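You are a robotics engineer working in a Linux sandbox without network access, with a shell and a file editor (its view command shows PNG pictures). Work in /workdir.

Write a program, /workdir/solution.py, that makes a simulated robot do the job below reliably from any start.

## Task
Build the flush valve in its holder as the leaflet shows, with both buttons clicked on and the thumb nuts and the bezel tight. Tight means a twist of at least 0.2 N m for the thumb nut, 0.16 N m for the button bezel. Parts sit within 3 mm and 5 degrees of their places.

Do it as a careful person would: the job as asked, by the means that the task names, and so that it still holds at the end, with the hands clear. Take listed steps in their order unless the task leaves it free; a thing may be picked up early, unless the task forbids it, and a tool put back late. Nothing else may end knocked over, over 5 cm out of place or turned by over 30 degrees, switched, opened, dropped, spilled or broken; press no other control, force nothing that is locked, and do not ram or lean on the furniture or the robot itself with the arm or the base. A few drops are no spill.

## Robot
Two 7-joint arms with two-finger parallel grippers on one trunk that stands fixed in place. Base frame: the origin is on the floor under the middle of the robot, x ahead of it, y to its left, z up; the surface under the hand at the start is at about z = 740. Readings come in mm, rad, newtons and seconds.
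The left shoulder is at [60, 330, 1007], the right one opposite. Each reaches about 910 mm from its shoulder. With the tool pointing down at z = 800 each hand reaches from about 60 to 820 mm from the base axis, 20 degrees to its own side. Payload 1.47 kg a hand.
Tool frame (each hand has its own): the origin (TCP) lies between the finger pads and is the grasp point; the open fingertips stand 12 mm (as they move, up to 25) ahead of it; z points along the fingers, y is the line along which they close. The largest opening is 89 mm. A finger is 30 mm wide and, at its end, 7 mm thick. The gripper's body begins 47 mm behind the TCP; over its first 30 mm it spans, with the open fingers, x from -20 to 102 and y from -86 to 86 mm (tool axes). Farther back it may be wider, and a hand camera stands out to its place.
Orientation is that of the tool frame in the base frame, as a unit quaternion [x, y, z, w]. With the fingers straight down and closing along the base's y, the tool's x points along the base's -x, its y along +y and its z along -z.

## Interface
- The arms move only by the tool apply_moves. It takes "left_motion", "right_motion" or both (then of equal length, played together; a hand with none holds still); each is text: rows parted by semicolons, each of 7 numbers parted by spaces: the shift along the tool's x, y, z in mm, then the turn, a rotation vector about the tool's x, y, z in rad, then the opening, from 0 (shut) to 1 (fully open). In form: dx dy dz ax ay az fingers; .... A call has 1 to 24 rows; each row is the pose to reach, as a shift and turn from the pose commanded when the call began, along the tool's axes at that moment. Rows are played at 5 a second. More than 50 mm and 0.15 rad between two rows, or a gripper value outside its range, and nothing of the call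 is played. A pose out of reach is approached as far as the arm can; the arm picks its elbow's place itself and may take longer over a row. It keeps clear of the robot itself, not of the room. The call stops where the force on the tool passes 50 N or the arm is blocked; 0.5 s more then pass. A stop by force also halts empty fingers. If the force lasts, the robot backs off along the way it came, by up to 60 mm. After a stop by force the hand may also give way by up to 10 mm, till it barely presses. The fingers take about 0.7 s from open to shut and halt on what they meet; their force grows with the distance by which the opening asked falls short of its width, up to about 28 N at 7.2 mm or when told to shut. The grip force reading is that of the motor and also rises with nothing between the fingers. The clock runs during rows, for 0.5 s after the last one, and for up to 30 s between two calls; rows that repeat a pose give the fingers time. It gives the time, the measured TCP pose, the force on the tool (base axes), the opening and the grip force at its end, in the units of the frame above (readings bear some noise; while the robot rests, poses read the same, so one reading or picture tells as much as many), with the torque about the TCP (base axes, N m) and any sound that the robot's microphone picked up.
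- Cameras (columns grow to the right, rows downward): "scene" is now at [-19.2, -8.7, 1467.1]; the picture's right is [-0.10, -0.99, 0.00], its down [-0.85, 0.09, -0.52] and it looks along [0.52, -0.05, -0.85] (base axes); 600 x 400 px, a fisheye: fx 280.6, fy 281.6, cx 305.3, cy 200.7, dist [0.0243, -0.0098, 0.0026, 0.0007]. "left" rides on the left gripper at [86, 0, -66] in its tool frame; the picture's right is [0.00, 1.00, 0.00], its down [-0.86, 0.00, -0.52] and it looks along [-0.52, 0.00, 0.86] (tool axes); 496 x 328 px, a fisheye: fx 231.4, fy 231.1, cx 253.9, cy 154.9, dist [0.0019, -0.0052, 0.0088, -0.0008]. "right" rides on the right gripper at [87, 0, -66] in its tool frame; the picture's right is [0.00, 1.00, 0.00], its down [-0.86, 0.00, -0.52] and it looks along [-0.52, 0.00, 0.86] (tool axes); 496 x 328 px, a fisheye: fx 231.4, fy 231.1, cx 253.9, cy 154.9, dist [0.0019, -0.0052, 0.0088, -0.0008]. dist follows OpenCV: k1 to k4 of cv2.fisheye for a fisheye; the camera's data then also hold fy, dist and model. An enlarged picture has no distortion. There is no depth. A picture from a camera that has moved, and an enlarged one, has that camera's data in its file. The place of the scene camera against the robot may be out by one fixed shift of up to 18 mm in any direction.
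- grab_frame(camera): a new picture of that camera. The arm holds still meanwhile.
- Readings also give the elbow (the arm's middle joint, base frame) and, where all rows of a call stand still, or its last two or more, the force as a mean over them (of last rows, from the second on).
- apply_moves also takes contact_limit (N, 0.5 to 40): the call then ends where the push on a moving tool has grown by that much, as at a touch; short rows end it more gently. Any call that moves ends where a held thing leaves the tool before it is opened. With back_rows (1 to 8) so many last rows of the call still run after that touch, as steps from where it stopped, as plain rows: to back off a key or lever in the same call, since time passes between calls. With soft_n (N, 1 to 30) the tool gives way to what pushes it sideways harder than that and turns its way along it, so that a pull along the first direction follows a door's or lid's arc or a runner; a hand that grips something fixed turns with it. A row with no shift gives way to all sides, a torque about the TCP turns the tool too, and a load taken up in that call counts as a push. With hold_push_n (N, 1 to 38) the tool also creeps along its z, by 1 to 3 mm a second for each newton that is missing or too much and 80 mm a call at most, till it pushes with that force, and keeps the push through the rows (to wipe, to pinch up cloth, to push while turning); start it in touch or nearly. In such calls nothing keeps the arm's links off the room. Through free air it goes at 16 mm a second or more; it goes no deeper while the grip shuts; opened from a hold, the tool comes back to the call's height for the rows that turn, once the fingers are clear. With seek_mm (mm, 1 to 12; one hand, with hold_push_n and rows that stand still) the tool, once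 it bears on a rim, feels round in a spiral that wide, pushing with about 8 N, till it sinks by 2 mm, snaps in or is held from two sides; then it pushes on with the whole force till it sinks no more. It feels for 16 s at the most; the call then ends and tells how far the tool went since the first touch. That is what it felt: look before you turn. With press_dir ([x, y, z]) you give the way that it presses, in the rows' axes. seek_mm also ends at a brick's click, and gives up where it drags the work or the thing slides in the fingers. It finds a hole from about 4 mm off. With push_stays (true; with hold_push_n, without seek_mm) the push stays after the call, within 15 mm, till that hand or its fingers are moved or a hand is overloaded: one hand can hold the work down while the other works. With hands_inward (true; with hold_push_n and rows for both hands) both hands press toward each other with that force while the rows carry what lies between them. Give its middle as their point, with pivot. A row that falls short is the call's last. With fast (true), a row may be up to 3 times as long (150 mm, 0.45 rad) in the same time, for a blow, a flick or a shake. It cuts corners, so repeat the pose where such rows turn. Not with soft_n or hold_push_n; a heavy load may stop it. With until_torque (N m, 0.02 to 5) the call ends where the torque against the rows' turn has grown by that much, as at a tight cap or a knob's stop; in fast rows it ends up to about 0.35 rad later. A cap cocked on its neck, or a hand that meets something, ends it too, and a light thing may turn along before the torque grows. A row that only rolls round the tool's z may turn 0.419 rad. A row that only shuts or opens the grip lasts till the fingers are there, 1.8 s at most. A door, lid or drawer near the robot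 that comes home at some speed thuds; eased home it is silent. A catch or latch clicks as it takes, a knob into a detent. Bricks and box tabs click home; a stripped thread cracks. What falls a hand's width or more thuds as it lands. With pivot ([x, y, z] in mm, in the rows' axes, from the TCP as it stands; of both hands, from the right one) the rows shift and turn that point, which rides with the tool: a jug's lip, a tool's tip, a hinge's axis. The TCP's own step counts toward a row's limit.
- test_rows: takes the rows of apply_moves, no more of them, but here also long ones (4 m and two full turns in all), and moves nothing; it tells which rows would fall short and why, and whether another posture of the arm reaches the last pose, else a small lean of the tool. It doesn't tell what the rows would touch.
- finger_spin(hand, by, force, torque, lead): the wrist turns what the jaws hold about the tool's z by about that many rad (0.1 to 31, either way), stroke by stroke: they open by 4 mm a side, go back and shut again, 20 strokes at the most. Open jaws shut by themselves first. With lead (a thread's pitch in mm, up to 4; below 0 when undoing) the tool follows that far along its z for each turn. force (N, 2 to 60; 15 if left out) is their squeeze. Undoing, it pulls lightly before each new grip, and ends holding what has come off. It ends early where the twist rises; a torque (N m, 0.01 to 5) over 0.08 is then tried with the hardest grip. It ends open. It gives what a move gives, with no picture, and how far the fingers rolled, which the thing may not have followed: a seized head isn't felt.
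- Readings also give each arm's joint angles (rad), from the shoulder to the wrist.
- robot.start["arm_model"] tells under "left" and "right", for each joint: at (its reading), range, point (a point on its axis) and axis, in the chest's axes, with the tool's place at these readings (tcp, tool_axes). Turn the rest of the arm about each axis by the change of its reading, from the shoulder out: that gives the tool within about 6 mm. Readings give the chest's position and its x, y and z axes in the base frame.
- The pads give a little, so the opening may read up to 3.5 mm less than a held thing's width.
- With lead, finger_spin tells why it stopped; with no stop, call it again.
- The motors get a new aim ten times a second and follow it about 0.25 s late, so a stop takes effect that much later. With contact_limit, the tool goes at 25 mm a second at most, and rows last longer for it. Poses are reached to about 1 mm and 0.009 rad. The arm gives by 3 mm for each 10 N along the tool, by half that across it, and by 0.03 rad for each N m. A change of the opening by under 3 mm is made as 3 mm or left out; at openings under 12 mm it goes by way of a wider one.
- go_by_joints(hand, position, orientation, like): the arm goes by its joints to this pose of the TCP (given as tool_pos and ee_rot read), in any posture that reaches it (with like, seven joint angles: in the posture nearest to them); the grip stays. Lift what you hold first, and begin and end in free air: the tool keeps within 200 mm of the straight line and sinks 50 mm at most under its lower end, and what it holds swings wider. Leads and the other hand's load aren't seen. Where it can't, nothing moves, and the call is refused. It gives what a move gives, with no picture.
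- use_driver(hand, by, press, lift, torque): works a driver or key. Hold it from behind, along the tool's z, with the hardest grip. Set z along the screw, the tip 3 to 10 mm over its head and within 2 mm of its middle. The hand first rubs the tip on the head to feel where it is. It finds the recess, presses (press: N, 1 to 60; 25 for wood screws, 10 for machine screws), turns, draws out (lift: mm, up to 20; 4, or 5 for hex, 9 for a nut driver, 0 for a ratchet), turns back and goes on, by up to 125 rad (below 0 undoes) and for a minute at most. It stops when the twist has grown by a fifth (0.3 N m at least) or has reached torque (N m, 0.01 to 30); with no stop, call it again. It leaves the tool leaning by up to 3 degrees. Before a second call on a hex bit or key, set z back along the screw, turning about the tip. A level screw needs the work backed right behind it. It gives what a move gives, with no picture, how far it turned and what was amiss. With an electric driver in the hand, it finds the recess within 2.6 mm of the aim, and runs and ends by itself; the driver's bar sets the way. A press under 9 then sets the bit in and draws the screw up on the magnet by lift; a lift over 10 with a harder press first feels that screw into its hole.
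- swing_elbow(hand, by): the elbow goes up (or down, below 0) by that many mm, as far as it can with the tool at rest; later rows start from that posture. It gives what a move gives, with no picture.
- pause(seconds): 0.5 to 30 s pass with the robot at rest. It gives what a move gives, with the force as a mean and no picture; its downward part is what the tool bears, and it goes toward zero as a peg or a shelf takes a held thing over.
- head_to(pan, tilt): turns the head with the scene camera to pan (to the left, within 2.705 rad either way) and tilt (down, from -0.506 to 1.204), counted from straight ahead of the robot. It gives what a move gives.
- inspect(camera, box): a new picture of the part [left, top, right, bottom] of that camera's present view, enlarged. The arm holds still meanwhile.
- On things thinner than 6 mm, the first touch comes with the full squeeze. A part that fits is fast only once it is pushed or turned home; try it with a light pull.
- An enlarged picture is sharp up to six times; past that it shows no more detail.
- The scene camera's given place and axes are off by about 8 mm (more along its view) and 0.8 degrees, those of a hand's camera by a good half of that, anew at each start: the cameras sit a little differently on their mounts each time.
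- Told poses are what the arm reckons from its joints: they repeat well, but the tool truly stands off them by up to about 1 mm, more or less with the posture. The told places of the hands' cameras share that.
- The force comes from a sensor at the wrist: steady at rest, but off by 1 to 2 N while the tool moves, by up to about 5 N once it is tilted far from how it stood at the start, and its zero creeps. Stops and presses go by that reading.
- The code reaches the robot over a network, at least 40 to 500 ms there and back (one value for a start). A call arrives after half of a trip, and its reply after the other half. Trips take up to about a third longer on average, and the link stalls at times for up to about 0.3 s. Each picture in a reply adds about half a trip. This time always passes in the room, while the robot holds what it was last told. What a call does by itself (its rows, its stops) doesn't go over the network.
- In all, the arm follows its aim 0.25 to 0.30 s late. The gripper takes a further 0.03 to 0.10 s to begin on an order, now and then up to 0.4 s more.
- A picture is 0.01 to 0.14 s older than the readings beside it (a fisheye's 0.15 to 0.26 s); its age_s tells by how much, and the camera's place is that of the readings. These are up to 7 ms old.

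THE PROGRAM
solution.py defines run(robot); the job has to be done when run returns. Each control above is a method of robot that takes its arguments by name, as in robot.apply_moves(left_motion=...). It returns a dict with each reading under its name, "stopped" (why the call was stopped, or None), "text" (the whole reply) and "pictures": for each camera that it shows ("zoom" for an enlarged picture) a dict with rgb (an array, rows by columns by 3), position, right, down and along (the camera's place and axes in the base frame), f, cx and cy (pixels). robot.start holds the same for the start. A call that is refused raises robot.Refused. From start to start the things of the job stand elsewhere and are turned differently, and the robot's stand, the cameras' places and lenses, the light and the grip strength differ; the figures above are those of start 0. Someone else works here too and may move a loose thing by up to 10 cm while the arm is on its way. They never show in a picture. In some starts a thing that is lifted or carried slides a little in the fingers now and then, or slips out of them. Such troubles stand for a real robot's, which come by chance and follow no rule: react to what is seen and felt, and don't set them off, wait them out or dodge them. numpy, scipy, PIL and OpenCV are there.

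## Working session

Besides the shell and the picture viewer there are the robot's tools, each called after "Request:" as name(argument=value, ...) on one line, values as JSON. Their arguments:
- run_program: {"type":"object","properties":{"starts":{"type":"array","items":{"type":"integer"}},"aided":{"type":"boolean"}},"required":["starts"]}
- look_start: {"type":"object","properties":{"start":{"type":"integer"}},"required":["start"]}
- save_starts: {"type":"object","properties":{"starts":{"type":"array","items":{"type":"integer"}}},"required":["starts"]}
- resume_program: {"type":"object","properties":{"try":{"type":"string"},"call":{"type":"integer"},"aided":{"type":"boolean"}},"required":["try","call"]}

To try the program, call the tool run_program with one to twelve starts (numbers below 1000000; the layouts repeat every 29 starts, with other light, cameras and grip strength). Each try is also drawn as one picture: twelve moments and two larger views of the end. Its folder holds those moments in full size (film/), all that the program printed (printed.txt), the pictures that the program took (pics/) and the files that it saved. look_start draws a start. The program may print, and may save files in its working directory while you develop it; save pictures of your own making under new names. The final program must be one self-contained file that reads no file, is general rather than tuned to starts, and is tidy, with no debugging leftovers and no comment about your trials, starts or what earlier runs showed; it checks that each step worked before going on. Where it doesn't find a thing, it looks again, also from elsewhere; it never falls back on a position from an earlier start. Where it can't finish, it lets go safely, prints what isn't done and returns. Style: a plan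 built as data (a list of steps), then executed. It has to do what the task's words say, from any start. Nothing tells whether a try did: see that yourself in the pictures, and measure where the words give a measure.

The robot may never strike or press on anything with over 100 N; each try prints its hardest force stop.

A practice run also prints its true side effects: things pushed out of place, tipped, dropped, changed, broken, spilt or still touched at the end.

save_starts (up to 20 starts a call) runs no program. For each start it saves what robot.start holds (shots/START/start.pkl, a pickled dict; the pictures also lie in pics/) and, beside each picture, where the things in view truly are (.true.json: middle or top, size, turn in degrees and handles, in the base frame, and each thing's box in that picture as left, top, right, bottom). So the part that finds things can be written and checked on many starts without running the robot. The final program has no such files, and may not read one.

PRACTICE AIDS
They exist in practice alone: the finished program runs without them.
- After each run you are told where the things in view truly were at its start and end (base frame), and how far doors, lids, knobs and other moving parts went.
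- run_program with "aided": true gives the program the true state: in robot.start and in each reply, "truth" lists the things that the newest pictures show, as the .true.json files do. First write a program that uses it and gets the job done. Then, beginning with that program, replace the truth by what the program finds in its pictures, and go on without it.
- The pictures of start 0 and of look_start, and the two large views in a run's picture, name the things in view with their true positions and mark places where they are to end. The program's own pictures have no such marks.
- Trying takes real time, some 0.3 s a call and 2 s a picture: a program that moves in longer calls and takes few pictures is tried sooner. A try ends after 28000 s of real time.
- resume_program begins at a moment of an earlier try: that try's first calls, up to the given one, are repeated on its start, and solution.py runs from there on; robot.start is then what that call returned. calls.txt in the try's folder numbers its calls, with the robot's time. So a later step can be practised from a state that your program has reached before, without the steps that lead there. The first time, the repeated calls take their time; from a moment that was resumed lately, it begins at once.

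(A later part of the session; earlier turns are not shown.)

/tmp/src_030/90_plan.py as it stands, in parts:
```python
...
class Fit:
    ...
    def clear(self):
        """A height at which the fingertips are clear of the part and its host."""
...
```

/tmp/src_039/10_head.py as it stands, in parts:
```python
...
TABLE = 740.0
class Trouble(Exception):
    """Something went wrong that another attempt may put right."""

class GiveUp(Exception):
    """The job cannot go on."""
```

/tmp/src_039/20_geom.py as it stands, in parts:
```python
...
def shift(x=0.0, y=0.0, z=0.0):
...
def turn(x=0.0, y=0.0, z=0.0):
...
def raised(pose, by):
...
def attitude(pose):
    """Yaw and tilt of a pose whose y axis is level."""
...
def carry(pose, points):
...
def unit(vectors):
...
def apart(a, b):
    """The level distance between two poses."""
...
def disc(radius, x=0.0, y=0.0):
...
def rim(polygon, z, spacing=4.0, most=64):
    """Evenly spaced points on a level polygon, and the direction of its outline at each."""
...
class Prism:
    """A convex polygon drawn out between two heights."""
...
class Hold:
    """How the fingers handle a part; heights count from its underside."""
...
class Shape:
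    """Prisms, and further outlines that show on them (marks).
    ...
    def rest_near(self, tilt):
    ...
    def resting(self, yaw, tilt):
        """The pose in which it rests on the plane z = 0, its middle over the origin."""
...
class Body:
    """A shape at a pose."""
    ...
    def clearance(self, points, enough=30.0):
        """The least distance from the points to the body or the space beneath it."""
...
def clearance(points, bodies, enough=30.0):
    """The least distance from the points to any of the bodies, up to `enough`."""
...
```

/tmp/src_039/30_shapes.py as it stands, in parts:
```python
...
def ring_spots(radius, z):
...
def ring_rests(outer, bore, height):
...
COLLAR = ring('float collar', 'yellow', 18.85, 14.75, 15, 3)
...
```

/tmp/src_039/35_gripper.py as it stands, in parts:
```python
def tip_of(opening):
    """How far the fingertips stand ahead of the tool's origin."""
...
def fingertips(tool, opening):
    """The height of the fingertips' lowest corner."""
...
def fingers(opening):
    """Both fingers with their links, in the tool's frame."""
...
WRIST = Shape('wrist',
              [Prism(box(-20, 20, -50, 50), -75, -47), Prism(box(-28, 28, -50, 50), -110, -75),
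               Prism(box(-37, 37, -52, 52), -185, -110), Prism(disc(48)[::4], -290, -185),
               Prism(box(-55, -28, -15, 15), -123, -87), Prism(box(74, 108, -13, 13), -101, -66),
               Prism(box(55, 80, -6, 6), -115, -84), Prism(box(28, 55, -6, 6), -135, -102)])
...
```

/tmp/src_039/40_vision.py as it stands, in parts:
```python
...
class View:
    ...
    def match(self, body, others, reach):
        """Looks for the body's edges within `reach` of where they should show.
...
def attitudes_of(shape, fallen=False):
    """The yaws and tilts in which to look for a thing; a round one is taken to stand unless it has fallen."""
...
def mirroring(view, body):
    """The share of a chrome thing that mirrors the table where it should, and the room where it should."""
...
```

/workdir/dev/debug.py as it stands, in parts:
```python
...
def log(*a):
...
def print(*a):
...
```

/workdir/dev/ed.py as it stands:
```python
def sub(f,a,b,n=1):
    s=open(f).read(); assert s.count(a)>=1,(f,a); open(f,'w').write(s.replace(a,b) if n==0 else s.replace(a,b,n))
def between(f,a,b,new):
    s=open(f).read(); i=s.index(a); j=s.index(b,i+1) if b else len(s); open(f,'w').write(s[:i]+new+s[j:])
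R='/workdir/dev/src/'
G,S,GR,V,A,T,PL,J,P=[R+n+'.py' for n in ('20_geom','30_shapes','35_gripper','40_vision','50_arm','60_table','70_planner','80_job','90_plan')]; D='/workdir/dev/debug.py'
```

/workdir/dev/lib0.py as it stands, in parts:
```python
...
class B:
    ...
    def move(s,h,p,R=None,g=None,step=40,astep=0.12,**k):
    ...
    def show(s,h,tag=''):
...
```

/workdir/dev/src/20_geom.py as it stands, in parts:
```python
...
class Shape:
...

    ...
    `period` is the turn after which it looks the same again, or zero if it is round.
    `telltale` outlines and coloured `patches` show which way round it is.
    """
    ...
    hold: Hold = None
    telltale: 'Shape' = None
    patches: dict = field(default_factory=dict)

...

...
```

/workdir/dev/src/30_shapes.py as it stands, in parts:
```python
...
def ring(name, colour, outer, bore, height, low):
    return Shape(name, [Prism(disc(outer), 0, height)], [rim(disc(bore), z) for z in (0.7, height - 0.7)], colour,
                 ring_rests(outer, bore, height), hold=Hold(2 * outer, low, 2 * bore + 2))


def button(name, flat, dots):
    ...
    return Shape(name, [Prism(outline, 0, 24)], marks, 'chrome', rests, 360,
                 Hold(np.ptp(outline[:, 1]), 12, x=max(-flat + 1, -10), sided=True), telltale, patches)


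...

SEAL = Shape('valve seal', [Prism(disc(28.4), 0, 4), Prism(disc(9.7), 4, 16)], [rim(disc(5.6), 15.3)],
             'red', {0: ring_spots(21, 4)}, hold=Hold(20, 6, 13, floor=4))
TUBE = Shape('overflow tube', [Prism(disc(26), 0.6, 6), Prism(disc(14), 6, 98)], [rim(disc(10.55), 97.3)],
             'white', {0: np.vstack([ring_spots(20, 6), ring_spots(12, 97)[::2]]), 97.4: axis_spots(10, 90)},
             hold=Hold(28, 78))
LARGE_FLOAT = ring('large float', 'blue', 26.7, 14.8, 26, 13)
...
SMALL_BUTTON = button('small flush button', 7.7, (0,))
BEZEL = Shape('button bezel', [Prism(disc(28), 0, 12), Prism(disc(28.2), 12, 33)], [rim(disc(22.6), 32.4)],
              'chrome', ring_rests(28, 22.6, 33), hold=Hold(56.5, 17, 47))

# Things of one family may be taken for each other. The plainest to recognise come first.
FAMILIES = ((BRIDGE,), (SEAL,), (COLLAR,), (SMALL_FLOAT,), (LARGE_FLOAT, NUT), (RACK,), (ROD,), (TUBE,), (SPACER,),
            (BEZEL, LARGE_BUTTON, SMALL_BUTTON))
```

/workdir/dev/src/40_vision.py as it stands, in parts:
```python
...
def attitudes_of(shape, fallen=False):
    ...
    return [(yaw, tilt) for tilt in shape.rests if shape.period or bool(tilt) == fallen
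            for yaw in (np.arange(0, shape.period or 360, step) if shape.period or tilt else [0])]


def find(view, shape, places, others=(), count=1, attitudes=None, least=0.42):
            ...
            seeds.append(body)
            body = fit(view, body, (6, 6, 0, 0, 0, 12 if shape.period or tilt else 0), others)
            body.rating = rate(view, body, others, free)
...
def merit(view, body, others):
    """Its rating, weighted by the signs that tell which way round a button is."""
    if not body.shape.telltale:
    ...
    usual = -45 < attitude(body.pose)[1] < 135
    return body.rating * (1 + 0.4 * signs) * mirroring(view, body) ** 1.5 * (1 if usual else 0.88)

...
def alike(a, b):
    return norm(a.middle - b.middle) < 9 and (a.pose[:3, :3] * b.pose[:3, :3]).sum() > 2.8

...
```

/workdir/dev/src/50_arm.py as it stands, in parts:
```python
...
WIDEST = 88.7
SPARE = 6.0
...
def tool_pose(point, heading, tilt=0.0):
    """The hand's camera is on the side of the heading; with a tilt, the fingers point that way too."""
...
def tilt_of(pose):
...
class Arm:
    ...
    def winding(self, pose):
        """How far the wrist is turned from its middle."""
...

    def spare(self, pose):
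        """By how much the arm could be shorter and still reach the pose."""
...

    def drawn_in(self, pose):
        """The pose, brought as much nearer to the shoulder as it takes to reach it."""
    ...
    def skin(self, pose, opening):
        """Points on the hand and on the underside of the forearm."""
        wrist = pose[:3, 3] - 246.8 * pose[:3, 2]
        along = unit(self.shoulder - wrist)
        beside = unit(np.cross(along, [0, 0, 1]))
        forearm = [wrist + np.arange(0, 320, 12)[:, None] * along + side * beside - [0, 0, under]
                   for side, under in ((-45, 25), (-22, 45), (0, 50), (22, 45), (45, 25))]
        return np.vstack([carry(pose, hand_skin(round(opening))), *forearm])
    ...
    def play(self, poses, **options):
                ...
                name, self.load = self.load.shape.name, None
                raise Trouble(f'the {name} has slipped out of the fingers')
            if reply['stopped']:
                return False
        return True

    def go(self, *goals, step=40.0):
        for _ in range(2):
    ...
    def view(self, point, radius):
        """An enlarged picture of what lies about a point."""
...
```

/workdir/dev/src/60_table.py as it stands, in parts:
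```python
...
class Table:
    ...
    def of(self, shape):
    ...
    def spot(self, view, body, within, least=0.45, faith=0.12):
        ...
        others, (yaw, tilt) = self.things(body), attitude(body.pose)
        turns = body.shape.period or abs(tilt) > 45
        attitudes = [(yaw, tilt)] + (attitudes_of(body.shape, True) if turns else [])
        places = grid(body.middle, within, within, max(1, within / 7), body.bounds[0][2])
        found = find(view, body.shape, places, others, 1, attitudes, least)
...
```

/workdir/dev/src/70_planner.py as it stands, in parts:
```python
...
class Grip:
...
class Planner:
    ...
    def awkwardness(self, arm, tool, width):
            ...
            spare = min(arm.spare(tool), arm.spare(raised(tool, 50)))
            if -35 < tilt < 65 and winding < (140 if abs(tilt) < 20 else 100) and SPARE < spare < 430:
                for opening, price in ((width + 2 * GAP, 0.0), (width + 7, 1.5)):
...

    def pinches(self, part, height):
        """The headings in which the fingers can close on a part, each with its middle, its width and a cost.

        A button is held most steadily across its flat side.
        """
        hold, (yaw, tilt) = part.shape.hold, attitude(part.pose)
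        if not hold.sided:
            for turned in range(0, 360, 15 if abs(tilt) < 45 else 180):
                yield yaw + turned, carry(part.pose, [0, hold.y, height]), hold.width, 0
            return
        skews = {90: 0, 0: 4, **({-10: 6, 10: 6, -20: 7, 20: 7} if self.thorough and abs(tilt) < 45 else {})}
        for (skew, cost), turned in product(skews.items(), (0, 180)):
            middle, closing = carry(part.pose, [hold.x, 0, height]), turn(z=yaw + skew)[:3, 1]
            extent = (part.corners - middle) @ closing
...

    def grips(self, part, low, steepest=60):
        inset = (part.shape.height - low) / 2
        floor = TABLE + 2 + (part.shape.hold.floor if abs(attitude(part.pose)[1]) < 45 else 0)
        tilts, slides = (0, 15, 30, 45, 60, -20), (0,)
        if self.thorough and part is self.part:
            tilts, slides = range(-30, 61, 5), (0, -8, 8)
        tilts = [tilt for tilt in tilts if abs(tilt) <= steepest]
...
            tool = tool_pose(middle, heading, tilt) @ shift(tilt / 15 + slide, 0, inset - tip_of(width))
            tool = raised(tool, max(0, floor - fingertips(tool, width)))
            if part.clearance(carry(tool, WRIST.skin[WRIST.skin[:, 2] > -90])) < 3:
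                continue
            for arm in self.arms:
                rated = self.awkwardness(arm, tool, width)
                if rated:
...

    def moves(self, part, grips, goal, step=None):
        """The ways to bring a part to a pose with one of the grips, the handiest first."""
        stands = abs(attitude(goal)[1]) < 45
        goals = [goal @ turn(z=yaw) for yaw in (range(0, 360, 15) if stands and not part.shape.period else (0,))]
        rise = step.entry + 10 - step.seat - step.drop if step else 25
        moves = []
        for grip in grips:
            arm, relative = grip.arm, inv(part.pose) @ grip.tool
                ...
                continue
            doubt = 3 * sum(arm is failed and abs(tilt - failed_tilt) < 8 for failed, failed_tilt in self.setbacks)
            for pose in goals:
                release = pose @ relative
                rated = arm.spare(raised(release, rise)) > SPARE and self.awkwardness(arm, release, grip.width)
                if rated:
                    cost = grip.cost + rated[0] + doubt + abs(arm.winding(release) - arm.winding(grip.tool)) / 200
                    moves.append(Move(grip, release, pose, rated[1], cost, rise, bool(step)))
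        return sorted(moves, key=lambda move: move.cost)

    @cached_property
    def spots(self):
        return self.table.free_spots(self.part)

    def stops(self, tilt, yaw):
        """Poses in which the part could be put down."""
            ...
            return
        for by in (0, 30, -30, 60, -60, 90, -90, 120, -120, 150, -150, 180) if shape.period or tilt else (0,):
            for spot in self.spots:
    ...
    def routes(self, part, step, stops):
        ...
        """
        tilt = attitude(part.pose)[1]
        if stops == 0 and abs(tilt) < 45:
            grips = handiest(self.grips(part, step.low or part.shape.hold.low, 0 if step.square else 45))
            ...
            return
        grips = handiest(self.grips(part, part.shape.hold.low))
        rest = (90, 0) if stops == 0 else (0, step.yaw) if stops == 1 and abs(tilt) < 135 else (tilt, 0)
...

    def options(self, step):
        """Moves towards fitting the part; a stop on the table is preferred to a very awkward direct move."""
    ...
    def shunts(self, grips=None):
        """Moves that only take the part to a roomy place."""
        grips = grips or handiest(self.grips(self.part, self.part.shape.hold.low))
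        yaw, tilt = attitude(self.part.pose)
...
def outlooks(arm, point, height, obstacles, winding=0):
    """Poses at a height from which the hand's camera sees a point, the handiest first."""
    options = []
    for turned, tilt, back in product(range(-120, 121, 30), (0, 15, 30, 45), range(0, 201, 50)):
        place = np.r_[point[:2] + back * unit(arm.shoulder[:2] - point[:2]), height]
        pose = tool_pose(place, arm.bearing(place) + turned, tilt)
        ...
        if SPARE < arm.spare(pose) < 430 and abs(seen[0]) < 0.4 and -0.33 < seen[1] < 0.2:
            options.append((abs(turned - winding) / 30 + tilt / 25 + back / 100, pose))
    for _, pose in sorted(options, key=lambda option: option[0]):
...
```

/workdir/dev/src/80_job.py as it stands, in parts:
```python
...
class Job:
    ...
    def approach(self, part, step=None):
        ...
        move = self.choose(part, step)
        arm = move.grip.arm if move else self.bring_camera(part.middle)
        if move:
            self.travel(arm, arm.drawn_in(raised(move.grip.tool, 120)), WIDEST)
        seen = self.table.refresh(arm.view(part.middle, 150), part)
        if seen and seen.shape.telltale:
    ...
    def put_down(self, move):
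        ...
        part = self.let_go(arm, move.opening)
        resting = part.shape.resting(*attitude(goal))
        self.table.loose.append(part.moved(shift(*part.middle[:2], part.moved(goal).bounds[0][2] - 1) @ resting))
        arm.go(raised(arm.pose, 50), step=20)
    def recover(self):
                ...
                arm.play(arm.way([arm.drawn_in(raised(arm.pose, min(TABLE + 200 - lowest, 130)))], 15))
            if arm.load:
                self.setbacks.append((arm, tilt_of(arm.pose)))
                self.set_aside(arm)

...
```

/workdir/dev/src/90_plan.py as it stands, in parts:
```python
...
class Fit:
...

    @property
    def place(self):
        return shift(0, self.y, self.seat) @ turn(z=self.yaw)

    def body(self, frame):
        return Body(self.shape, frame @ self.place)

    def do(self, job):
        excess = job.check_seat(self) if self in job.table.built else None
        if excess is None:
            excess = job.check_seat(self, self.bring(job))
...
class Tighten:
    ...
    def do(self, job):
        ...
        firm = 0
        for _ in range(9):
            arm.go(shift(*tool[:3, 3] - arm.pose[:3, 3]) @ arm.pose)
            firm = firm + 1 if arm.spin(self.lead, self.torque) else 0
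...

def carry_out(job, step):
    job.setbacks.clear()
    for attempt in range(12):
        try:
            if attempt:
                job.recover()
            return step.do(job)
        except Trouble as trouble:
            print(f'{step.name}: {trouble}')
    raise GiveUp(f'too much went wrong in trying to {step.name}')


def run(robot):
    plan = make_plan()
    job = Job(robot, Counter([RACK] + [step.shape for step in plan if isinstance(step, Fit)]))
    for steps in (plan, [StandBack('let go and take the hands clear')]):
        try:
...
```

```bash
cd /workdir; grep -A28 "STEP 21" runs/040_start12/log.txt | cut -c1-210; ls runs/040_start12/d0{79,80,81,82,83,84}*; for x in 12 15 16; do grep -B0 "left the tool\|the held" runs/040_start$x/log.txt | cut -c1-110; done; cat dev/pic.py dev/env.py
```

```text
 791  1434 STEP 21 put the bezel over the buttons real 2069
 792  1434     test_rows {} | None F None w None  ['right hand would fall short: row 6, 7, 8 (row 6: the arm would meet the other arm; short by 92.0 mm and 0.14 rad; no clear posture reaches the last po']
 794  1438   choose right [ 761.8 -272.1  778.5] h0 t0.0 w56/70 -> [595.   -0.4 941. ] h30 t0.0 cost 2.0 FINAL 2.8s
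 797  1443   refresh button bezel [ 762.  -270.4  740. ] rot[-0. -0. -0.] r0.87 truth [762.0, -270.0, 756.0] y-78.0 t0 z740.0
 798  1443   choose right [ 762.  -270.4  778.5] h-0 t0.0 w56/70 -> [595.   -0.4 941. ] h30 t-0.0 cost 2.1 FINAL 0.6s
 798  1443 TAKE R0
 802  1448   spot button bezel [ 761.8 -270.5  740. ] rot[-0. -0. -0.] r0.95
 806  1454   spot button bezel [ 761.4 -270.3  740. ] rot[-0. -0. -0.] r0.94
 812  1463     apply_moves {} | [681.3, -148.8, 963.4] F [-0.5, 1.0, 0.6] w 49.0 stopped in row 5 (right hand): the held thing left the tool; the commanded pose is now the measured one ['heard: thud']
 812  1463 PRINT put the bezel over the buttons: the button bezel has slipped out of the fingers
 820  1474   seat None button bezel [595.   -0.4 901. ] rot[0.  0.  0.5] r0.00 truth [752.0, -270.0, 909.0] y-78.0 t0 z892.0
 820  1474 SEARCH button bezel
 829  1482 survey [] missing []
 830  1482   choose right [ 836.7 -186.4  777.7] h15 t30.0 w56/70 -> [590.7  -3.  940.2] h30 t30.0 cost 5.3 FINAL 0.6s
 833  1490   refresh button bezel [ 840.9 -187.2  740. ] rot[-0.  0.  0.] r0.79 truth [752.0, -270.0, 909.0] y-78.0 t0 z892.0
 834  1490   choose right [ 836.1 -188.5  777.7] h15 t30.0 w56/70 -> [590.7  -3.  940.2] h30 t30.0 cost 5.3 FINAL 0.3s
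 834  1490 TAKE R30
 838  1494   spot button bezel [ 840.6 -186.8  740. ] rot[-0.  0.  0.] r0.83
 842  1499   spot button bezel [ 840.3 -186.7  740. ] rot[-0.  0.  0.] r0.74
 850  1510   held button bezel [595.8  -0.4 967.2] rot[-0.2 -0.  15.7] r0.86 d [ 1.6  0.3 -0.7 -0.   0.1 -0. ] truth [595.0, 0.0, 982.0] y-79.0 t180 z966.0
 850  1510   sight valve bridge [-0.5  0.7 -0.1] yaw 0.6 sup 0.96
 854  1514   held button bezel [594.8   1.2 936.2] rot[-0.  -0.2 15.7] r0.84 d [ 0.1 -0.1 -0.4 -0.2 -0.1 -0.1] truth [594.0, 1.0, 951.0] y-79.0 t180 z934.0
 854  1514   sight valve bridge [-0.6  1.   0.1] yaw 0.7 sup 0.95
 857  1520     apply_moves {'contact_limit': 5} | [588.8, -2.2, 944.3] F [0.4, 0.9, 0.8] w 56.8 stopped in row 16 (right hand): TOUCH's  []
 858  1537     apply_moves {'hold_push_n': 8, 'seek_mm': 3, 'press_dir': [-0.5053819579885219, 0.004186745240652823, 0.8628855936356672]} | [588.2, -3.5, 944.2] F [2.5, -2.0, 8.2] w 56.8  []
 860  1543     apply_moves {'contact_limit': 5} | [588.2, -3.0, 944.1] F [0.1, 0.9, 1.3] w 56.8 stopped in row 4 (right hand): TOUCH's l []
 861  1560     apply_moves {'hold_push_n': 8, 'seek_mm': 3, 'press_dir': [-0.5094871538538439, 0.0038028591422573227, 0.8604698590422875]} | [588.2, -2.1, 944.1] F [3.5, -3.1, 8.7] w 56.8  []
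 863  1566     apply_moves {'contact_limit': 5} | [588.3, -2.3, 944.1] F [1.2, 0.6, 0.8] w 56.8 stopped in row 4 (right hand): TOUCH's l []
 863  1566   slide False err [ 0.4 -0.5 -0.2] bottom [594.    0.7 908.7] F [1.2, 0.6, 0.8]
runs/040_start12/d0790_seat.jpg
runs/040_start12/d0797_refresh.jpg
runs/040_start12/d0802_spot.jpg
runs/040_start12/d0806_spot.jpg
runs/040_start12/d0820_seat.jpg
runs/040_start12/d0829_survey.jpg
runs/040_start12/d0833_refresh.jpg
runs/040_start12/d0838_spot.jpg
runs/040_start12/d0842_spot.jpg
  99   164     apply_moves {} | [770.9, 27.2, 888.3] F [1.0, -0.3, -0.5] w 20.4 stopped in row 3 (right hand):
--
 698  1308     apply_moves {} | [441.2, -57.1, 838.7] F [-0.1, 0.8, 1.1] w 33.3 stopped in row 22 (right hand)
--
 812  1463     apply_moves {} | [681.3, -148.8, 963.4] F [-0.5, 1.0, 0.6] w 49.0 stopped in row 5 (right hand)
--
1092  2302     apply_moves {} | [432.6, -2.7, 826.5] F [0.8, 0.3, 0.1] w 49.0 stopped in row 3 (right hand): t
--
1151  2391     apply_moves {'hold_push_n': 1, 'soft_n': 2} | [594.7, 0.1, 963.3] F [0.3, 0.6, -0.1] w 46.9 sto
 167   284     apply_moves {} | [704.9, 60.4, 904.8] F [-0.1, 0.0, 0.4] w 29.2 stopped in row 3 (left hand): t
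 314   482     apply_moves {} | [594.6, -53.1, 1005.8] F [-0.8, 0.8, 0.0] w 18.4 stopped in row 7 (right hand)
--
 378   584     apply_moves {} | [466.9, 110.0, 816.4] F [-0.2, 0.2, 0.6] w 18.4 stopped in row 3 (left hand): 
--
1041  1805     apply_moves {} | [803.7, 4.3, 852.0] F [0.1, -0.1, 1.0] w 48.9 stopped in row 6 (left hand): th
exec(open('/workdir/dev/env.py').read())
# pic.py RUN n1 n2 ... [size=N] : overlays side by side
size=330; fs=[]; run=None; cols=None
for a in sys.argv[1:]:
    if a.startswith('size='): size=int(a[5:])
    elif a.startswith('cols='): cols=int(a[5:])
    elif 'start' in a: run=a
    else: fs.append(sorted(glob.glob(f'/workdir/runs/{run}/d{int(a):04d}_*.jpg'))[-1])
show([cv2.imread(f)[...,::-1] for f in fs],size=size,cols=cols); print([f.split('/')[-1] for f in fs])
import glob,sys,time
sys.path.insert(0,'/workdir/dev')
for _f in sorted(glob.glob('/workdir/dev/src/*.py')): exec(compile(open(_f).read(),_f,'exec'))
np.set_printoptions(precision=2,suppress=True,linewidth=170)
def draw(view,bodies,scale=1.0,others=(),col=(255,0,255),im=None):
    if im is None: im=cv2.resize(view.rgb,None,fx=scale,fy=scale,interpolation=cv2.INTER_CUBIC)
    for b in bodies:
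        P,_=b.edges(view.eye,[*view.screens,*[o for o in others if o is not b]])
        for u,v in (view.project(P)+.5)*scale-.5:
            u,v=int(round(u)),int(round(v))
            if 0<=u<im.shape[1]-1 and 0<=v<im.shape[0]-1: im[v:v+1+(scale>1.5),u:u+1+(scale>1.5)]=col
    return im
def show(ims,cols=None,size=None,name='/tmp/t.png'):
    if size: ims=[cv2.resize(i,None,fx=size/max(i.shape[:2]),fy=size/max(i.shape[:2]),interpolation=cv2.INTER_AREA) for i in ims]
    H=max(i.shape[0] for i in ims); W=max(i.shape[1] for i in ims); cols=cols or len(ims)
    ims=[np.pad(i,((0,H-i.shape[0]),(0,W-i.shape[1]),(0,0))) for i in ims]
    while len(ims)%cols: ims.append(ims[0]*0)
    cv2.imwrite(name,np.vstack([np.hstack(ims[i:i+cols]) for i in range(0,len(ims),cols)])[...,::-1])
def quat_pose(p,R):
    T=shift(*p); T[:3,:3]=R; return T
def yaw_of(T): return np.degrees(np.arctan2(T[1,0],T[0,0]))
STARTS=(1,2,3,5,7,9,10,12,13,16,17,18)
def all_truth(D):
    T={}
    for d in D:
        for t in d['truth']: T[(t['name'],tuple(t['centre']))]=t
    return list(T.values())
def holder_xy(T): return np.mean([t['centre'][:2] for t in T if 'rod' in t['name']],0)+[30,285]ls: cannot access 'runs/040_start12/d081*': No such file or directory
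```

```bash
cd /workdir; python - <<'E'
exec(open('/workdir/dev/st.py').read())
ims=[load_view('040_start12',c)[0].rgb for c in (802,838,850)]
l=[l for l in open('runs/040_start2/log.txt') if 'held button bezel' in l][0]
ims.append(load_view('040_start2',int(l[:4]))[0].rgb)
show(ims,size=400)
E
```

```text
(no output)
```

View /tmp/t.png

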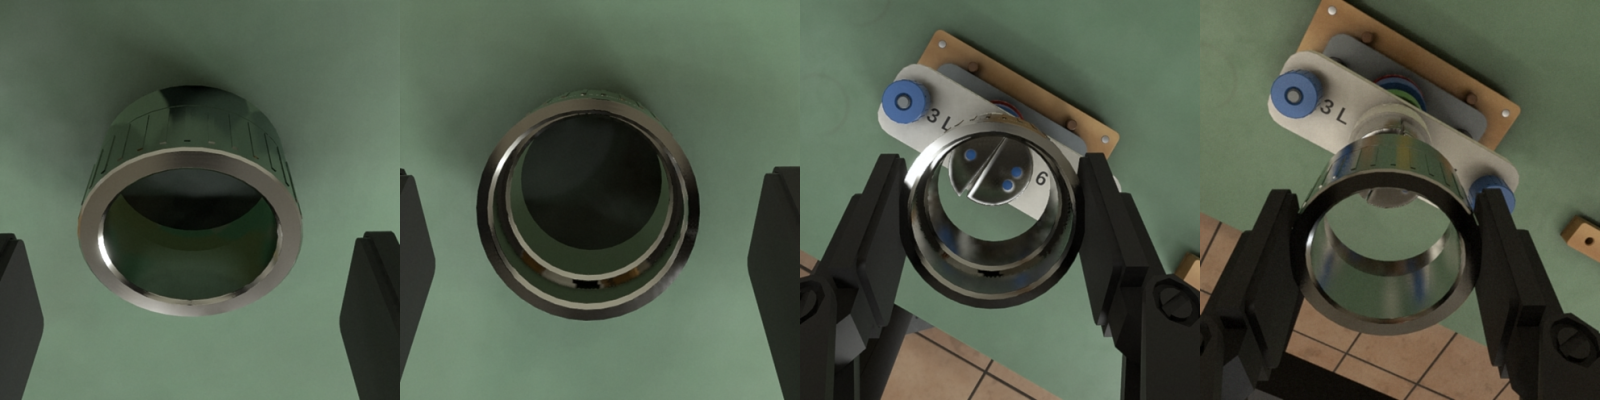

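```bash
cd /workdir; python - <<'E'
exec(open('/workdir/dev/st.py').read())
for c,p in ((838,(840.6,-186.8)),(842,(840.3,-186.7))):
    v,tb,D=load_view('040_start12',c)
    pose=shift(*p,773)@turn(y=180); res=[]
    for z in np.arange(0,25,0.5):
        for r in np.arange(22,27.6,0.25):
            P,Dr=rim(disc(r),z); W=carry(pose,P); far=((W-pose[:3,3])[:,:2]@unit((pose[:3,3]-v.eye)[:2]))>-8
            b=Body(Shape('x',[Prism(disc(0.1),0,0.1)],[(P[far],Dr[far])]),pose)
            pts,w,m,cl=v.match(b,(),0.5); res.append((np.mean(cl*np.exp(-(m/0.2)**2)),r,z))
    res.sort(reverse=True); out=[]
    for s,r,z in res:
        if all(abs(r-a)>0.6 or abs(z-b)>2 for _,a,b in out): out.append((round(s,2),r,z))
        if len(out)>11: break
    print(c,[tuple(map(float,o)) for o in out])
E
sed -n '/STEP 5/,$p' runs/040_start15/log.txt | head -24 | cut -c1-260;  python dev/pic.py 040_start15 186 197 size=700
```

```text
838 [(0.42, 23.25, 12.0), (0.41, 24.5, 1.0), (0.41, 25.75, 0.5), (0.38, 22.5, 14.0), (0.28, 24.5, 12.0), (0.27, 26.25, 5.0), (0.26, 27.0, 15.0), (0.24, 25.25, 9.0), (0.23, 22.25, 9.5), (0.23, 24.25, 14.5), (0.23, 26.25, 12.5), (0.23, 24.0, 8.0)]
842 [(0.44, 25.75, 0.5), (0.36, 22.25, 13.5), (0.34, 23.5, 13.0), (0.34, 24.75, 2.0), (0.28, 27.0, 14.5), (0.26, 24.0, 0.5), (0.26, 24.0, 17.0), (0.25, 25.5, 3.0), (0.25, 25.5, 12.0), (0.24, 24.25, 10.0), (0.24, 27.25, 3.0), (0.23, 22.25, 10.5)]
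 147   255 STEP 5 put the first collar on the tube real 254
 148   255   choose left [715.   54.3 767.1] h-45 t0.0 w38/52 -> [545.   49.6 846.6] h-45 t-0.0 cost 3.7 FINAL 1.2s
 152   261   refresh float collar [715.8  54.5 740. ] rot[0. 0. 0.] r0.96 truth [716.0, 55.0, 747.0] y153.0 t0 z740.0
 153   261   choose left [715.8  54.5 767.1] h-45 t0.0 w38/52 -> [545.   49.6 846.6] h-45 t0.0 cost 3.8 FINAL 1.4s
 153   261 TAKE L0
 158   270   spot float collar [716.   54.2 740. ] rot[0. 0. 0.] r1.00
 162   276   spot float collar [715.9  54.8 740. ] rot[0. 0. 0.] r0.98
 167   284     apply_moves {} | [704.9, 60.4, 904.8] F [-0.1, 0.0, 0.4] w 29.2 stopped in row 3 (left hand): the held thing left the tool; the commanded pose is now the measured one ['heard: thud']
 167   284 PRINT put the first collar on the tube: the float collar has slipped out of the fingers
 177   299   seat None float collar [545.   49.6 818. ] rot[ 0.   0.  -0.1] r0.00 truth [705.0, 60.0, 759.0] y-145.0 t90 z734.0
 177   299 SEARCH float collar
 186   307 survey [('float collar', 702, 57, np.float64(0.47))] missing []
 187   307   choose left [702.6  57.4 767.1] h-45 t0.0 w38/52 -> [545.   49.6 846.6] h-45 t-0.0 cost 2.4 FINAL 1.6s
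 190   318   refresh None
 190   318 SEARCH float collar
 194   322   refresh None
 194   322 PRINT no move float collar
 198   336   refresh float collar [709.3  53.6 758.8] rot[-94.7  48.5  94.7] r0.90 truth [705.0, 60.0, 759.0] y-145.0 t90 z734.0
 198   336 PRINT no move float collar
 199   336   choose left [634.9 102.5 767.9] h0 t0.0 w25/39 -> [360.  -82.1 768.9] h-30 t-0.0 cost 0.1 STOP 5.2s
 200   336   choose left [634.9 102.5 767.9] h0 t0.0 w25/39 -> [360.  -82.1 768.9] h-30 t-0.0 cost 0.1 STOP 1.7s
 203   352   refresh thumb nut [634.8 102.6 740. ] rot[-0. -0.  0.] r0.91 truth [635.0, 103.0, 747.0] y43.0 t0 z740.0
 204   352   choose left [634.8 102.6 767.9] h0 t0.0 w25/39 -> [360.  -82.1 768.9] h-30 t-0.0 cost 0.1 STOP 1.8s
 204   352 TAKE L0>Traceback (most recent call last):
  File "/workdir/dev/pic.py", line 8, in <module>
    else: fs.append(sorted(glob.glob(f'/workdir/runs/{run}/d{int(a):04d}_*.jpg'))[-1])
                    ~~~~~~~~~~~~~~~~~~~~~~~~~~~~~~~~~~~~~~~~~~~~~~~~~~~~~~~~~~~~~^^^^
IndexError: list index out of range
```

View /tmp/t.png

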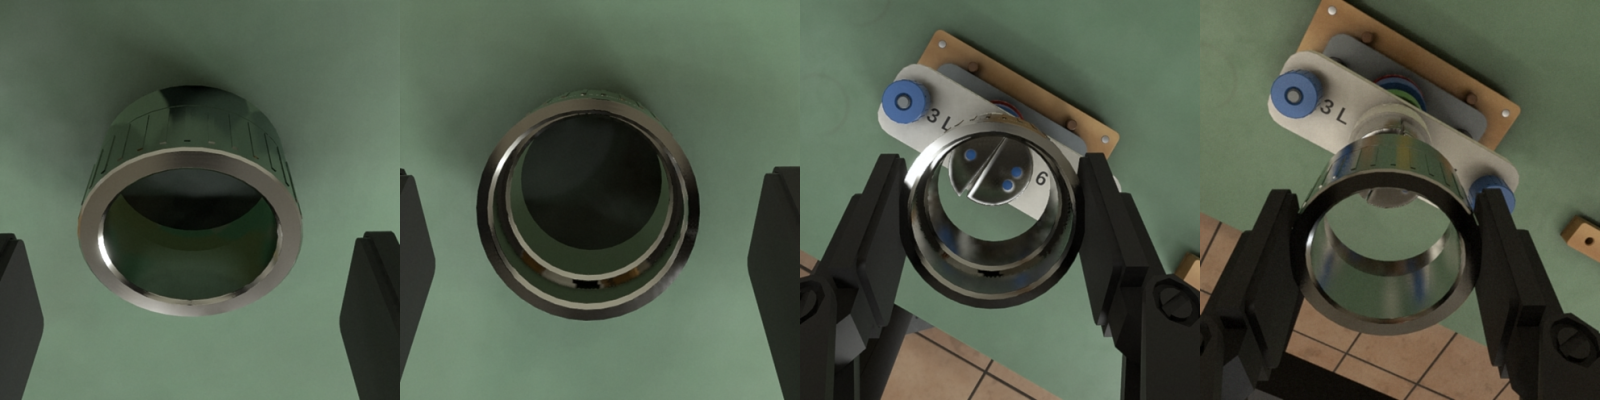

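```bash
cd /workdir; python - <<'E'
exec(open('/workdir/dev/st.py').read())
v,tb,D=load_view('040_start15',203); _,arms,_=load_state('040_start15',5)
part=[b for b in tb.of(COLLAR) if abs(attitude(b.pose)[1])>45][0]; print(part.middle,attitude(part.pose))
for th in (False,True):
    P=Planner(arms,tb,part,th); g=list(P.grips(part,part.shape.hold.low)); print([(x.arm.side[0],round(tilt_of(x.tool)),round(x.arm.winding(x.tool))) for x in g])
    st=make_plan()[5]
    for n in (1,2): print(n,len(list(islice(P.routes(part,st,n),3))))
    stop=next(P.stops(90,0)); print(stop.middle,attitude(stop.pose)); g=list(P.grips(stop,3)); print([(x.arm.side[0],round(tilt_of(x.tool)),round(x.arm.winding(x.tool))) for x in g])
    up=next(P.stops(0,0))
    for x in g:
        if tilt_of(x.tool)>50:
            rel=raised(up.pose,1)@inv(stop.pose)@x.tool; print(tilt_of(rel),x.arm.skin(rel,52)[:,2].min(),x.arm.skin(rel,38)[:,2].min())
E
```

```text
[704.88  59.66 758.85] [125.78  90.  ]
[('l', 0, -32), ('l', 15, -32), ('l', 30, -32), ('l', 45, -32), ('l', 60, -32)]
1 0
2 0
[359.98 -82.15 758.85] [-0. 90.]
[('l', 0, 54), ('r', 0, -39), ('l', 15, 54), ('r', 15, -40), ('l', 30, 54), ('r', 30, -40), ('l', 45, 55), ('l', 60, 55), ('l', -20, 53), ('r', -20, -39), ('l', 0, -126), ('l', 15, -127), ('l', -20, -126)]
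149.99999999999997 461.5239894296955 461.5239894296955
[('l', -5, -32), ('l', 0, -32), ('l', 0, -32), ('l', 0, -31), ('l', 5, -32), ('l', 5, -32), ('l', 5, -31), ('l', 10, -32), ('l', 10, -32), ('l', 10, -31), ('l', 15, -32), ('l', 15, -32), ('l', 15, -31), ('l', 20, -32), ('l', 20, -32), ('l', 20, -31), ('l', 25, -32), ('l', 25, -32), ('l', 25, -31), ('l', 30, -32), ('l', 30, -32), ('l', 30, -32), ('l', 35, -32), ('l', 35, -32), ('l', 35, -32), ('l', 40, -32), ('l', 40, -32), ('l', 40, -32), ('l', 45, -32), ('l', 45, -32), ('l', 45, -32), ('l', 50, -32), ('l', 50, -32), ('l', 50, -32), ('l', 55, -32), ('l', 55, -32), ('l', 55, -32), ('l', 60, -32), ('l', 60, -32), ('l', 60, -32)]
1 0
2 0
[359.98 -82.15 758.85] [-0. 90.]
[('l', 0, 54), ('r', 0, -39), ('l', 15, 54), ('r', 15, -40), ('l', 30, 54), ('r', 30, -40), ('l', 45, 55), ('l', 60, 55), ('l', -20, 53), ('r', -20, -39), ('l', 0, -126), ('l', 15, -127), ('l', -20, -126)]
149.99999999999997 461.5239894296955 461.5239894296955
```

```bash
cd /workdir; rm -rf /tmp/src_040; cp -r dev/src /tmp/src_040; python - <<'E'
exec(open('dev/ed.py').read())
# forearm
between(A,"    def spare(self, pose):","    def drawn_in(",'''    def wrist(self, pose):
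        """Where the forearm ends, a little beside the tool's axis."""
        axis = pose[:3, 2]
        top = pose[:3, 3] - 246.8 * axis
        way = self.shoulder - top
        return top + 76 * unit(way - (way @ axis) * axis)

    def spare(self, pose):
        """By how much the arm could be shorter and still reach the pose."""
        return 648.8 - norm(self.shoulder - self.wrist(pose))

''')
sub(A,"        wrist = pose[:3, 3] - 246.8 * pose[:3, 2]\n","        wrist = self.wrist(pose)\n")
sub(A,"np.arange(0, 320, 12)[:, None]","np.arange(-24, 250, 12)[:, None]")
sub(A,"((-45, 25), (-22, 45), (0, 50), (22, 45), (45, 25))","((-48, 28), (-24, 42), (0, 45), (24, 42), (48, 28))")
sub(A,'''            if reply['stopped']:
                return False
''','''            if reply['stopped']:
                return False
            if norm(miss[:3]) > 25 and 'hold_push_n' not in options:
                raise Trouble(f'the {self.side} arm fell short of a pose')
''')
sub(A,"raise Trouble(f'the {name} has slipped","raise Slip(f'the {name} has slipped")
sub(R+'10_head.py','''class GiveUp(Exception):''','''class Slip(Trouble):
    """A part has left the fingers."""


class GiveUp(Exception):''')
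# planner
sub(PL,'''            if -35 < tilt < 65 and winding < (140 if abs(tilt) < 20 else 100) and SPARE < spare < 430:''',
'''            # A steeply tilted hand is turned aside, or the wrist would be straight and might turn over.
            least, most = 55 * (tilt > 50 and not self.thorough), 140 if abs(tilt) < 20 else 95
            if -35 < tilt < 65 and least <= winding < most and SPARE < spare < 430:''')
between(PL,"    def pinches(","    def moves(",'''    def pinches(self, part, height):
        """The headings in which the fingers can close on a part, each with its middle, its width and a cost.

        A part is held most steadily across its flat sides.
        """
        hold, (yaw, tilt) = part.hold, attitude(part.pose)
        if not hold.sided:
            for turned in range(0, 360, 15 if part.upright else 180):
                yield yaw + turned, carry(part.pose, [0, hold.y, height]), hold.width, 0
            return
        skews = {90: 0, 0: 4}
        if abs(tilt) > 170 and not part.shape.period:
            skews = dict.fromkeys(range(0, 180, 15), 0)
        elif self.thorough and part.upright:
            skews.update({-10: 6, 10: 6, -20: 7, 20: 7})
        elif abs(np.sin(np.radians(2 * tilt))) > 0.5:
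            del skews[90]
        for (skew, cost), turned in product(skews.items(), (0, 180)):
            middle, closing = carry(part.pose, [hold.x, 0, height]), turn(z=yaw + skew)[:3, 1]
            extent = (part.corners - middle) @ closing
            yield yaw + skew + turned, middle + (extent.max() + extent.min()) / 2 * closing, np.ptp(extent), cost

    def grips(self, part, low=None, steepest=60):
        low = low or part.hold.low
        inset, floor = (part.shape.height - low) / 2, part.bounds[0][2] + 2 + part.hold.floor
        tilts, slides = (0, 15, 30, 45, 60, -20), (0,)
        if self.thorough and part is self.part:
            tilts, slides = range(-30, 61, 5), (0, -8, 8)
        tilts = [tilt for tilt in tilts if abs(tilt) <= steepest]
        for (heading, middle, width, cost), tilt, slide in product(self.pinches(part, low + inset), tilts, slides):
            tool = tool_pose(middle, heading, tilt) @ shift(tilt / 15 + slide, 0, inset - tip_of(width))
            tool = raised(tool, max(0, floor - fingertips(tool, width)))
            if part.clearance(carry(tool, WRIST.skin[WRIST.skin[:, 2] > -90])) < 3:
                continue
            for arm in self.arms:
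                rated = self.awkwardness(arm, tool, width)
                if rated:
                    yield Grip(arm, tool, width, rated[1], rated[0] + cost + (tilt < 0) + bool(slide))

''')
sub(PL,'''        stands = abs(attitude(goal)[1]) < 45
''','''        stands = abs(attitude(goal)[1]) < 5
''')
sub(PL,'''            doubt = 3 * sum(arm is failed and abs(tilt - failed_tilt) < 8 for failed, failed_tilt in self.setbacks)
            for pose in goals:
                release = pose @ relative
                rated = arm.spare(raised(release, rise)) > SPARE and self.awkwardness(arm, release, grip.width)
                if rated:
                    cost = grip.cost + rated[0] + doubt + abs(arm.winding(release) - arm.winding(grip.tool)) / 200
''','''            doubt = 2 * sum(arm is failed and abs(tilt - failed_tilt) < 8 for failed, failed_tilt in self.setbacks)
            for pose in goals:
                release = pose @ relative
                swing = abs(arm.winding(release) - arm.winding(grip.tool))
                rated = (arm.spare(raised(release, rise)) > SPARE and (swing < 70 or tilt_of(grip.tool) < 50)
                         and self.awkwardness(arm, release, grip.width))
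                if rated:
                    cost = grip.cost + rated[0] + doubt + swing / 200
''')
between(PL,"        tilt = attitude(part.pose)[1]\n        if stops == 0 and","    def options(",'''        tilt, shape = attitude(part.pose)[1], part.shape
        capsized = abs(tilt) > 170
        if stops == 0 and part.upright:
            grips = handiest(self.grips(part, step.low, 0 if step.square else 45))
            yield from self.moves(part, grips, raised(self.table.frame @ step.place, step.drop), step)
        if stops == 0 and not capsized:
            return
        grips = handiest(self.grips(part))
        stood_up = stops == 1 and not capsized
        lean = shape.lean * (stood_up and not part.upright)
        rest = (0, step.yaw) if stood_up else (tilt if stops else 115, 0)
        for stop in self.stops(*rest, turned=lean) if grips else ():
            goal = shift(*stop.origin) @ shape.resting(attitude(stop.pose)[0], lean) if lean else stop.pose
            moves = self.moves(part, grips, raised(goal, 1.0))
            if moves and (stops == 0 or next(self.routes(stop, step, stops - 1), None)):
                yield from moves[:2]

''')
sub(PL,"    def stops(self, tilt, yaw):","    def stops(self, tilt, yaw, turned=False):")
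sub(PL,"if shape.period or tilt else (0,):","if shape.period or tilt or turned else (0,):")
sub(PL,"handiest(self.grips(self.part, self.part.shape.hold.low))","handiest(self.grips(self.part))")
sub(P,".grips(part, part.shape.hold.low)",".grips(part)")
sub(G,'''    `telltale` outlines and''','''    Once it has fallen over, it is held by `fallen_hold`; let go at a tilt of `lean`, it rights itself.
    `telltale` outlines and''')
sub(G,"    telltale: 'Shape' = None\n","    fallen_hold: Hold = None\n    lean: float = 0.0\n    telltale: 'Shape' = None\n")
sub(G,'''    @cached_property
    def bounds(self):''','''    @property
    def upright(self):
        return self.pose[2, 2] > 0.7

    @property
    def hold(self):
        return self.shape.hold if self.upright else self.shape.fallen_hold or self.shape.hold

    @cached_property
    def bounds(self):''')
sub(S,"ring_rests(outer, bore, height), hold=Hold(2 * outer, low, 2 * bore + 2))","ring_rests(outer, bore, height), 0, Hold(2 * outer, low, 2 * bore + 2), Hold(0, 1, sided=True), 30)")
sub(S,"sided=True), telltale, patches)","sided=True), telltale=telltale, patches=patches)")
sub(S,'''[rim(disc(5.6), 15.3)],
             'red', {0: ring_spots(21, 4)}, hold=Hold(20, 6, 13, floor=4))''','''
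             [rim(disc(5.6), z) for z in (0.7, 15.3)], 'red',
             {0: ring_spots(21, 4), 147.3: ring_spots(18, 0), 180: ring_spots(18, 0)},
             hold=Hold(20, 6, 13, floor=4), fallen_hold=Hold(0, -12, sided=True), lean=58)''')
sub(S,"Prism(disc(9.7), 4, 16)], \n","Prism(disc(9.7), 4, 16)],\n")
sub(S,"hold=Hold(28, 78))","hold=Hold(28, 78), lean=15)")
between(S,"BEZEL = Shape(","\n# Things of one",'''BEZEL_MOUTHS = [rim(disc(22.6), 32.4), rim(disc(25.6), 0.1), rim(disc(24.55), 0.9)]
BEZEL = Shape('button bezel', [Prism(disc(28), 0, 12), Prism(disc(28.2), 12, 33)], BEZEL_MOUTHS, 'chrome',
              {**ring_rests(28, 22.6, 33), 180: ring_spots(26.5, 0)}, 0, Hold(56.5, 17, 47), Hold(0, 6, sided=True), 30,
              Shape('mouths', [Prism(disc(1), 16, 17)], BEZEL_MOUTHS))
''')
sub(V,"if shape.period or tilt else [0])]","if shape.period or tilt % 180 else [0])]")
sub(V,"12 if shape.period or tilt else 0), others)","12 if shape.period or tilt % 180 else 0), others)")
sub(V,"which way round a button is.","which way round it is.")
sub(V,"    return body.rating * (1 + 0.4 * signs) * mirroring(view, body) ** 1.5 * (1 if usual else 0.88)",
"    shine = mirroring(view, body) ** 1.5 if body.shape.patches else 0.75\n    return body.rating * (1 + 0.4 * signs) * shine * (1 if usual else 0.88)")
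sub(V,'''    return norm(a.middle - b.middle) < 9 and (a.pose[:3, :3] * b.pose[:3, :3]).sum() > 2.8''',
'''    agreement = (a.pose[:3, :3] * b.pose[:3, :3]).sum(0)
    return norm(a.middle - b.middle) < 9 and min(agreement if a.shape.period else agreement[2:]) > 0.9''')
sub(T,'''        turns = body.shape.period or abs(tilt) > 45
        attitudes = [(yaw, tilt)] + (attitudes_of(body.shape, True) if turns else [])
''','''        turns = body.shape.period or 10 < abs(tilt) < 170
        attitudes = [(yaw, tilt)] + (attitudes_of(body.shape, True) if turns else
                                     [(yaw, 180 - abs(tilt))] * (180 in body.shape.rests))
''')
# job
between(J,"        arm = move.grip.arm if move else self.bring_camera","        seen = self.table.refresh(arm.view(part.middle, 150)",'''        if move and tilt_of(move.grip.tool) < 40:
            arm = move.grip.arm
            self.travel(arm, arm.drawn_in(raised(move.grip.tool, 120)), WIDEST)
        else:
            arm = self.bring_camera(part.middle, TABLE + 150, move and [move.grip.arm])
''')
sub(PL,'''    for turned, tilt, back in product(range(-120, 121, 30), (0, 15, 30, 45), range(0, 201, 50)):
        place = np.r_[point[:2] + back * unit(arm.shoulder[:2] - point[:2]), height]''','''    for turned, tilt, back, higher in product(range(-120, 121, 30), (0, 15, 30, 45), range(0, 201, 50), (0, 90)):
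        place = np.r_[point[:2] + back * unit(arm.shoulder[:2] - point[:2]), height + higher]''')
sub(PL,"tilt / 25 + back / 100, pose))","tilt / 25 + back / 100 + higher / 20, pose))")
sub(PL,"Poses at a height from which","Poses at about a height from which")
sub(J,"        resting = part.shape.resting(*attitude(goal))\n","        yaw, tilt = attitude(goal)\n        resting = part.shape.resting(yaw, part.shape.rest_near(tilt))\n")
sub(J,'''            if arm.load:
                self.setbacks.append((arm, tilt_of(arm.pose)))
''','''            if arm.load:
''')
sub(J,'''        for arm in self.arms:
            if arm.load is None and arm.opening''','''        for arm in self.arms:
            if apart(arm.pose, arm.home) > 20:
                self.setbacks.append((arm, tilt_of(arm.pose)))
            if arm.load is None and arm.opening''')
between(P,"def carry_out(","def run(",'''def carry_out(job, step):
    """Does a step, and tries again until it is done or the same thing keeps going wrong."""
    job.setbacks.clear()
    troubles = Counter()
    while max(troubles.values(), default=0) < 4 and troubles.total() < 10:
        try:
            if troubles:
                job.recover()
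            return step.do(job)
        except Trouble as trouble:
            print(f'{step.name}: {trouble}')
            troubles[str(trouble)] += 0.5 if isinstance(trouble, Slip) else 1
    raise GiveUp(f'too much went wrong in trying to {step.name}')


''')
sub(P,"        for _ in range(9):\n            arm.go(shift","        for _ in range(int(step.sinks / self.lead / 2) + 4):\n            arm.go(shift")
E
python --version; grep -n "spin" <(python dev/sm.py 040) | awk '{c=gsub(/spin/,"");print substr($1,index($1,":")+1,2),c}' | sort | uniq -c
python dev/t_plan.py 0 1 2 3 4 5 6 7 8 9 > /tmp/p1.txt 2>&1 & python dev/t_plan.py 10 11 12 13 14 15 16 17 18 19 > /tmp/p2.txt 2>&1; wait; cat /tmp/p1.txt /tmp/p2.txt | sed 's/[LR]0 //g'
```

```text
Python 3.13.15
      3 12 4
      6 12 5
      1 14 4
      8 14 5
      1 22 108
      8 22 3
0 [595.  -5.] R15 R0(7) R0x>L60(11)>R0x 8s
1 [595.  95.] L15 L15(7) R0x>L0x R60(14)>R0x>L0x 5s
2 [595.  -5.] L15 L15(6) R0(6) L0x(5)>L60(11)>R0x R15 7s
3 [545. 145.] R15 R0x>L0x L0x>L60(11)>L0x L15 9s
4 [595.  45.] [room large flush button L0(11)] R15 L0(5) L0x R0x>L60(11)>L0x 13s
5 [595.  95.] R30 L15(7) L0x R0x>L60(11)>L0x L15 7s
6 [595.  -5.] L15 R0(6) R15x(10)>L60(11)>R0x 7s
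7 [645.  45.] R15 L15 R15 R15 ? ? L0(6) R0x>L60(11)>L0x R15 6s
8 [595. 145.] L0(6) L0x L15x>L60(11)>L0x R15 8s
9 [695. 145.] [room float collar L15] L15(5) L15 L15 R30 L15 ? ? L0x R45(12)>R60(11)>R0x>L0x R30(5) 6s
10 [595. -55.] R15(6) R0x R0x>L60(11)>R0x 8s
11 [595.  45.] R15 L30(7) R15x(6)>L0x R0x>L60(11)>L0x R15 8s
12 [595.  -5.] R30 R30(9)>R0x R60(11)>R0x(5) 5s
13 [595. -55.] R15 R15 R-20(10)>R0x R0x>L60(11)>R0x 9s
14 [545.  45.] [room thumb nut L0] L0x R60(13)>R0x 8s
15 [545.  45.] ? R0x L0x>L60(11)>L0x 9s
16 [595.  95.] R15 R15 L15(7) R0x>L0x L0x>L60(11)>L0x R30(6) 8s
17 [595.  -5.] L15 R-20(8)>R0x L0x>L60(11)>R0x 9s
18 [445. 145.] L15 R0x(5) R0x>R60(12)>L0x 8s
19 [595. -55.] ? R0x R0x>L60(11)>R0x 7s
```

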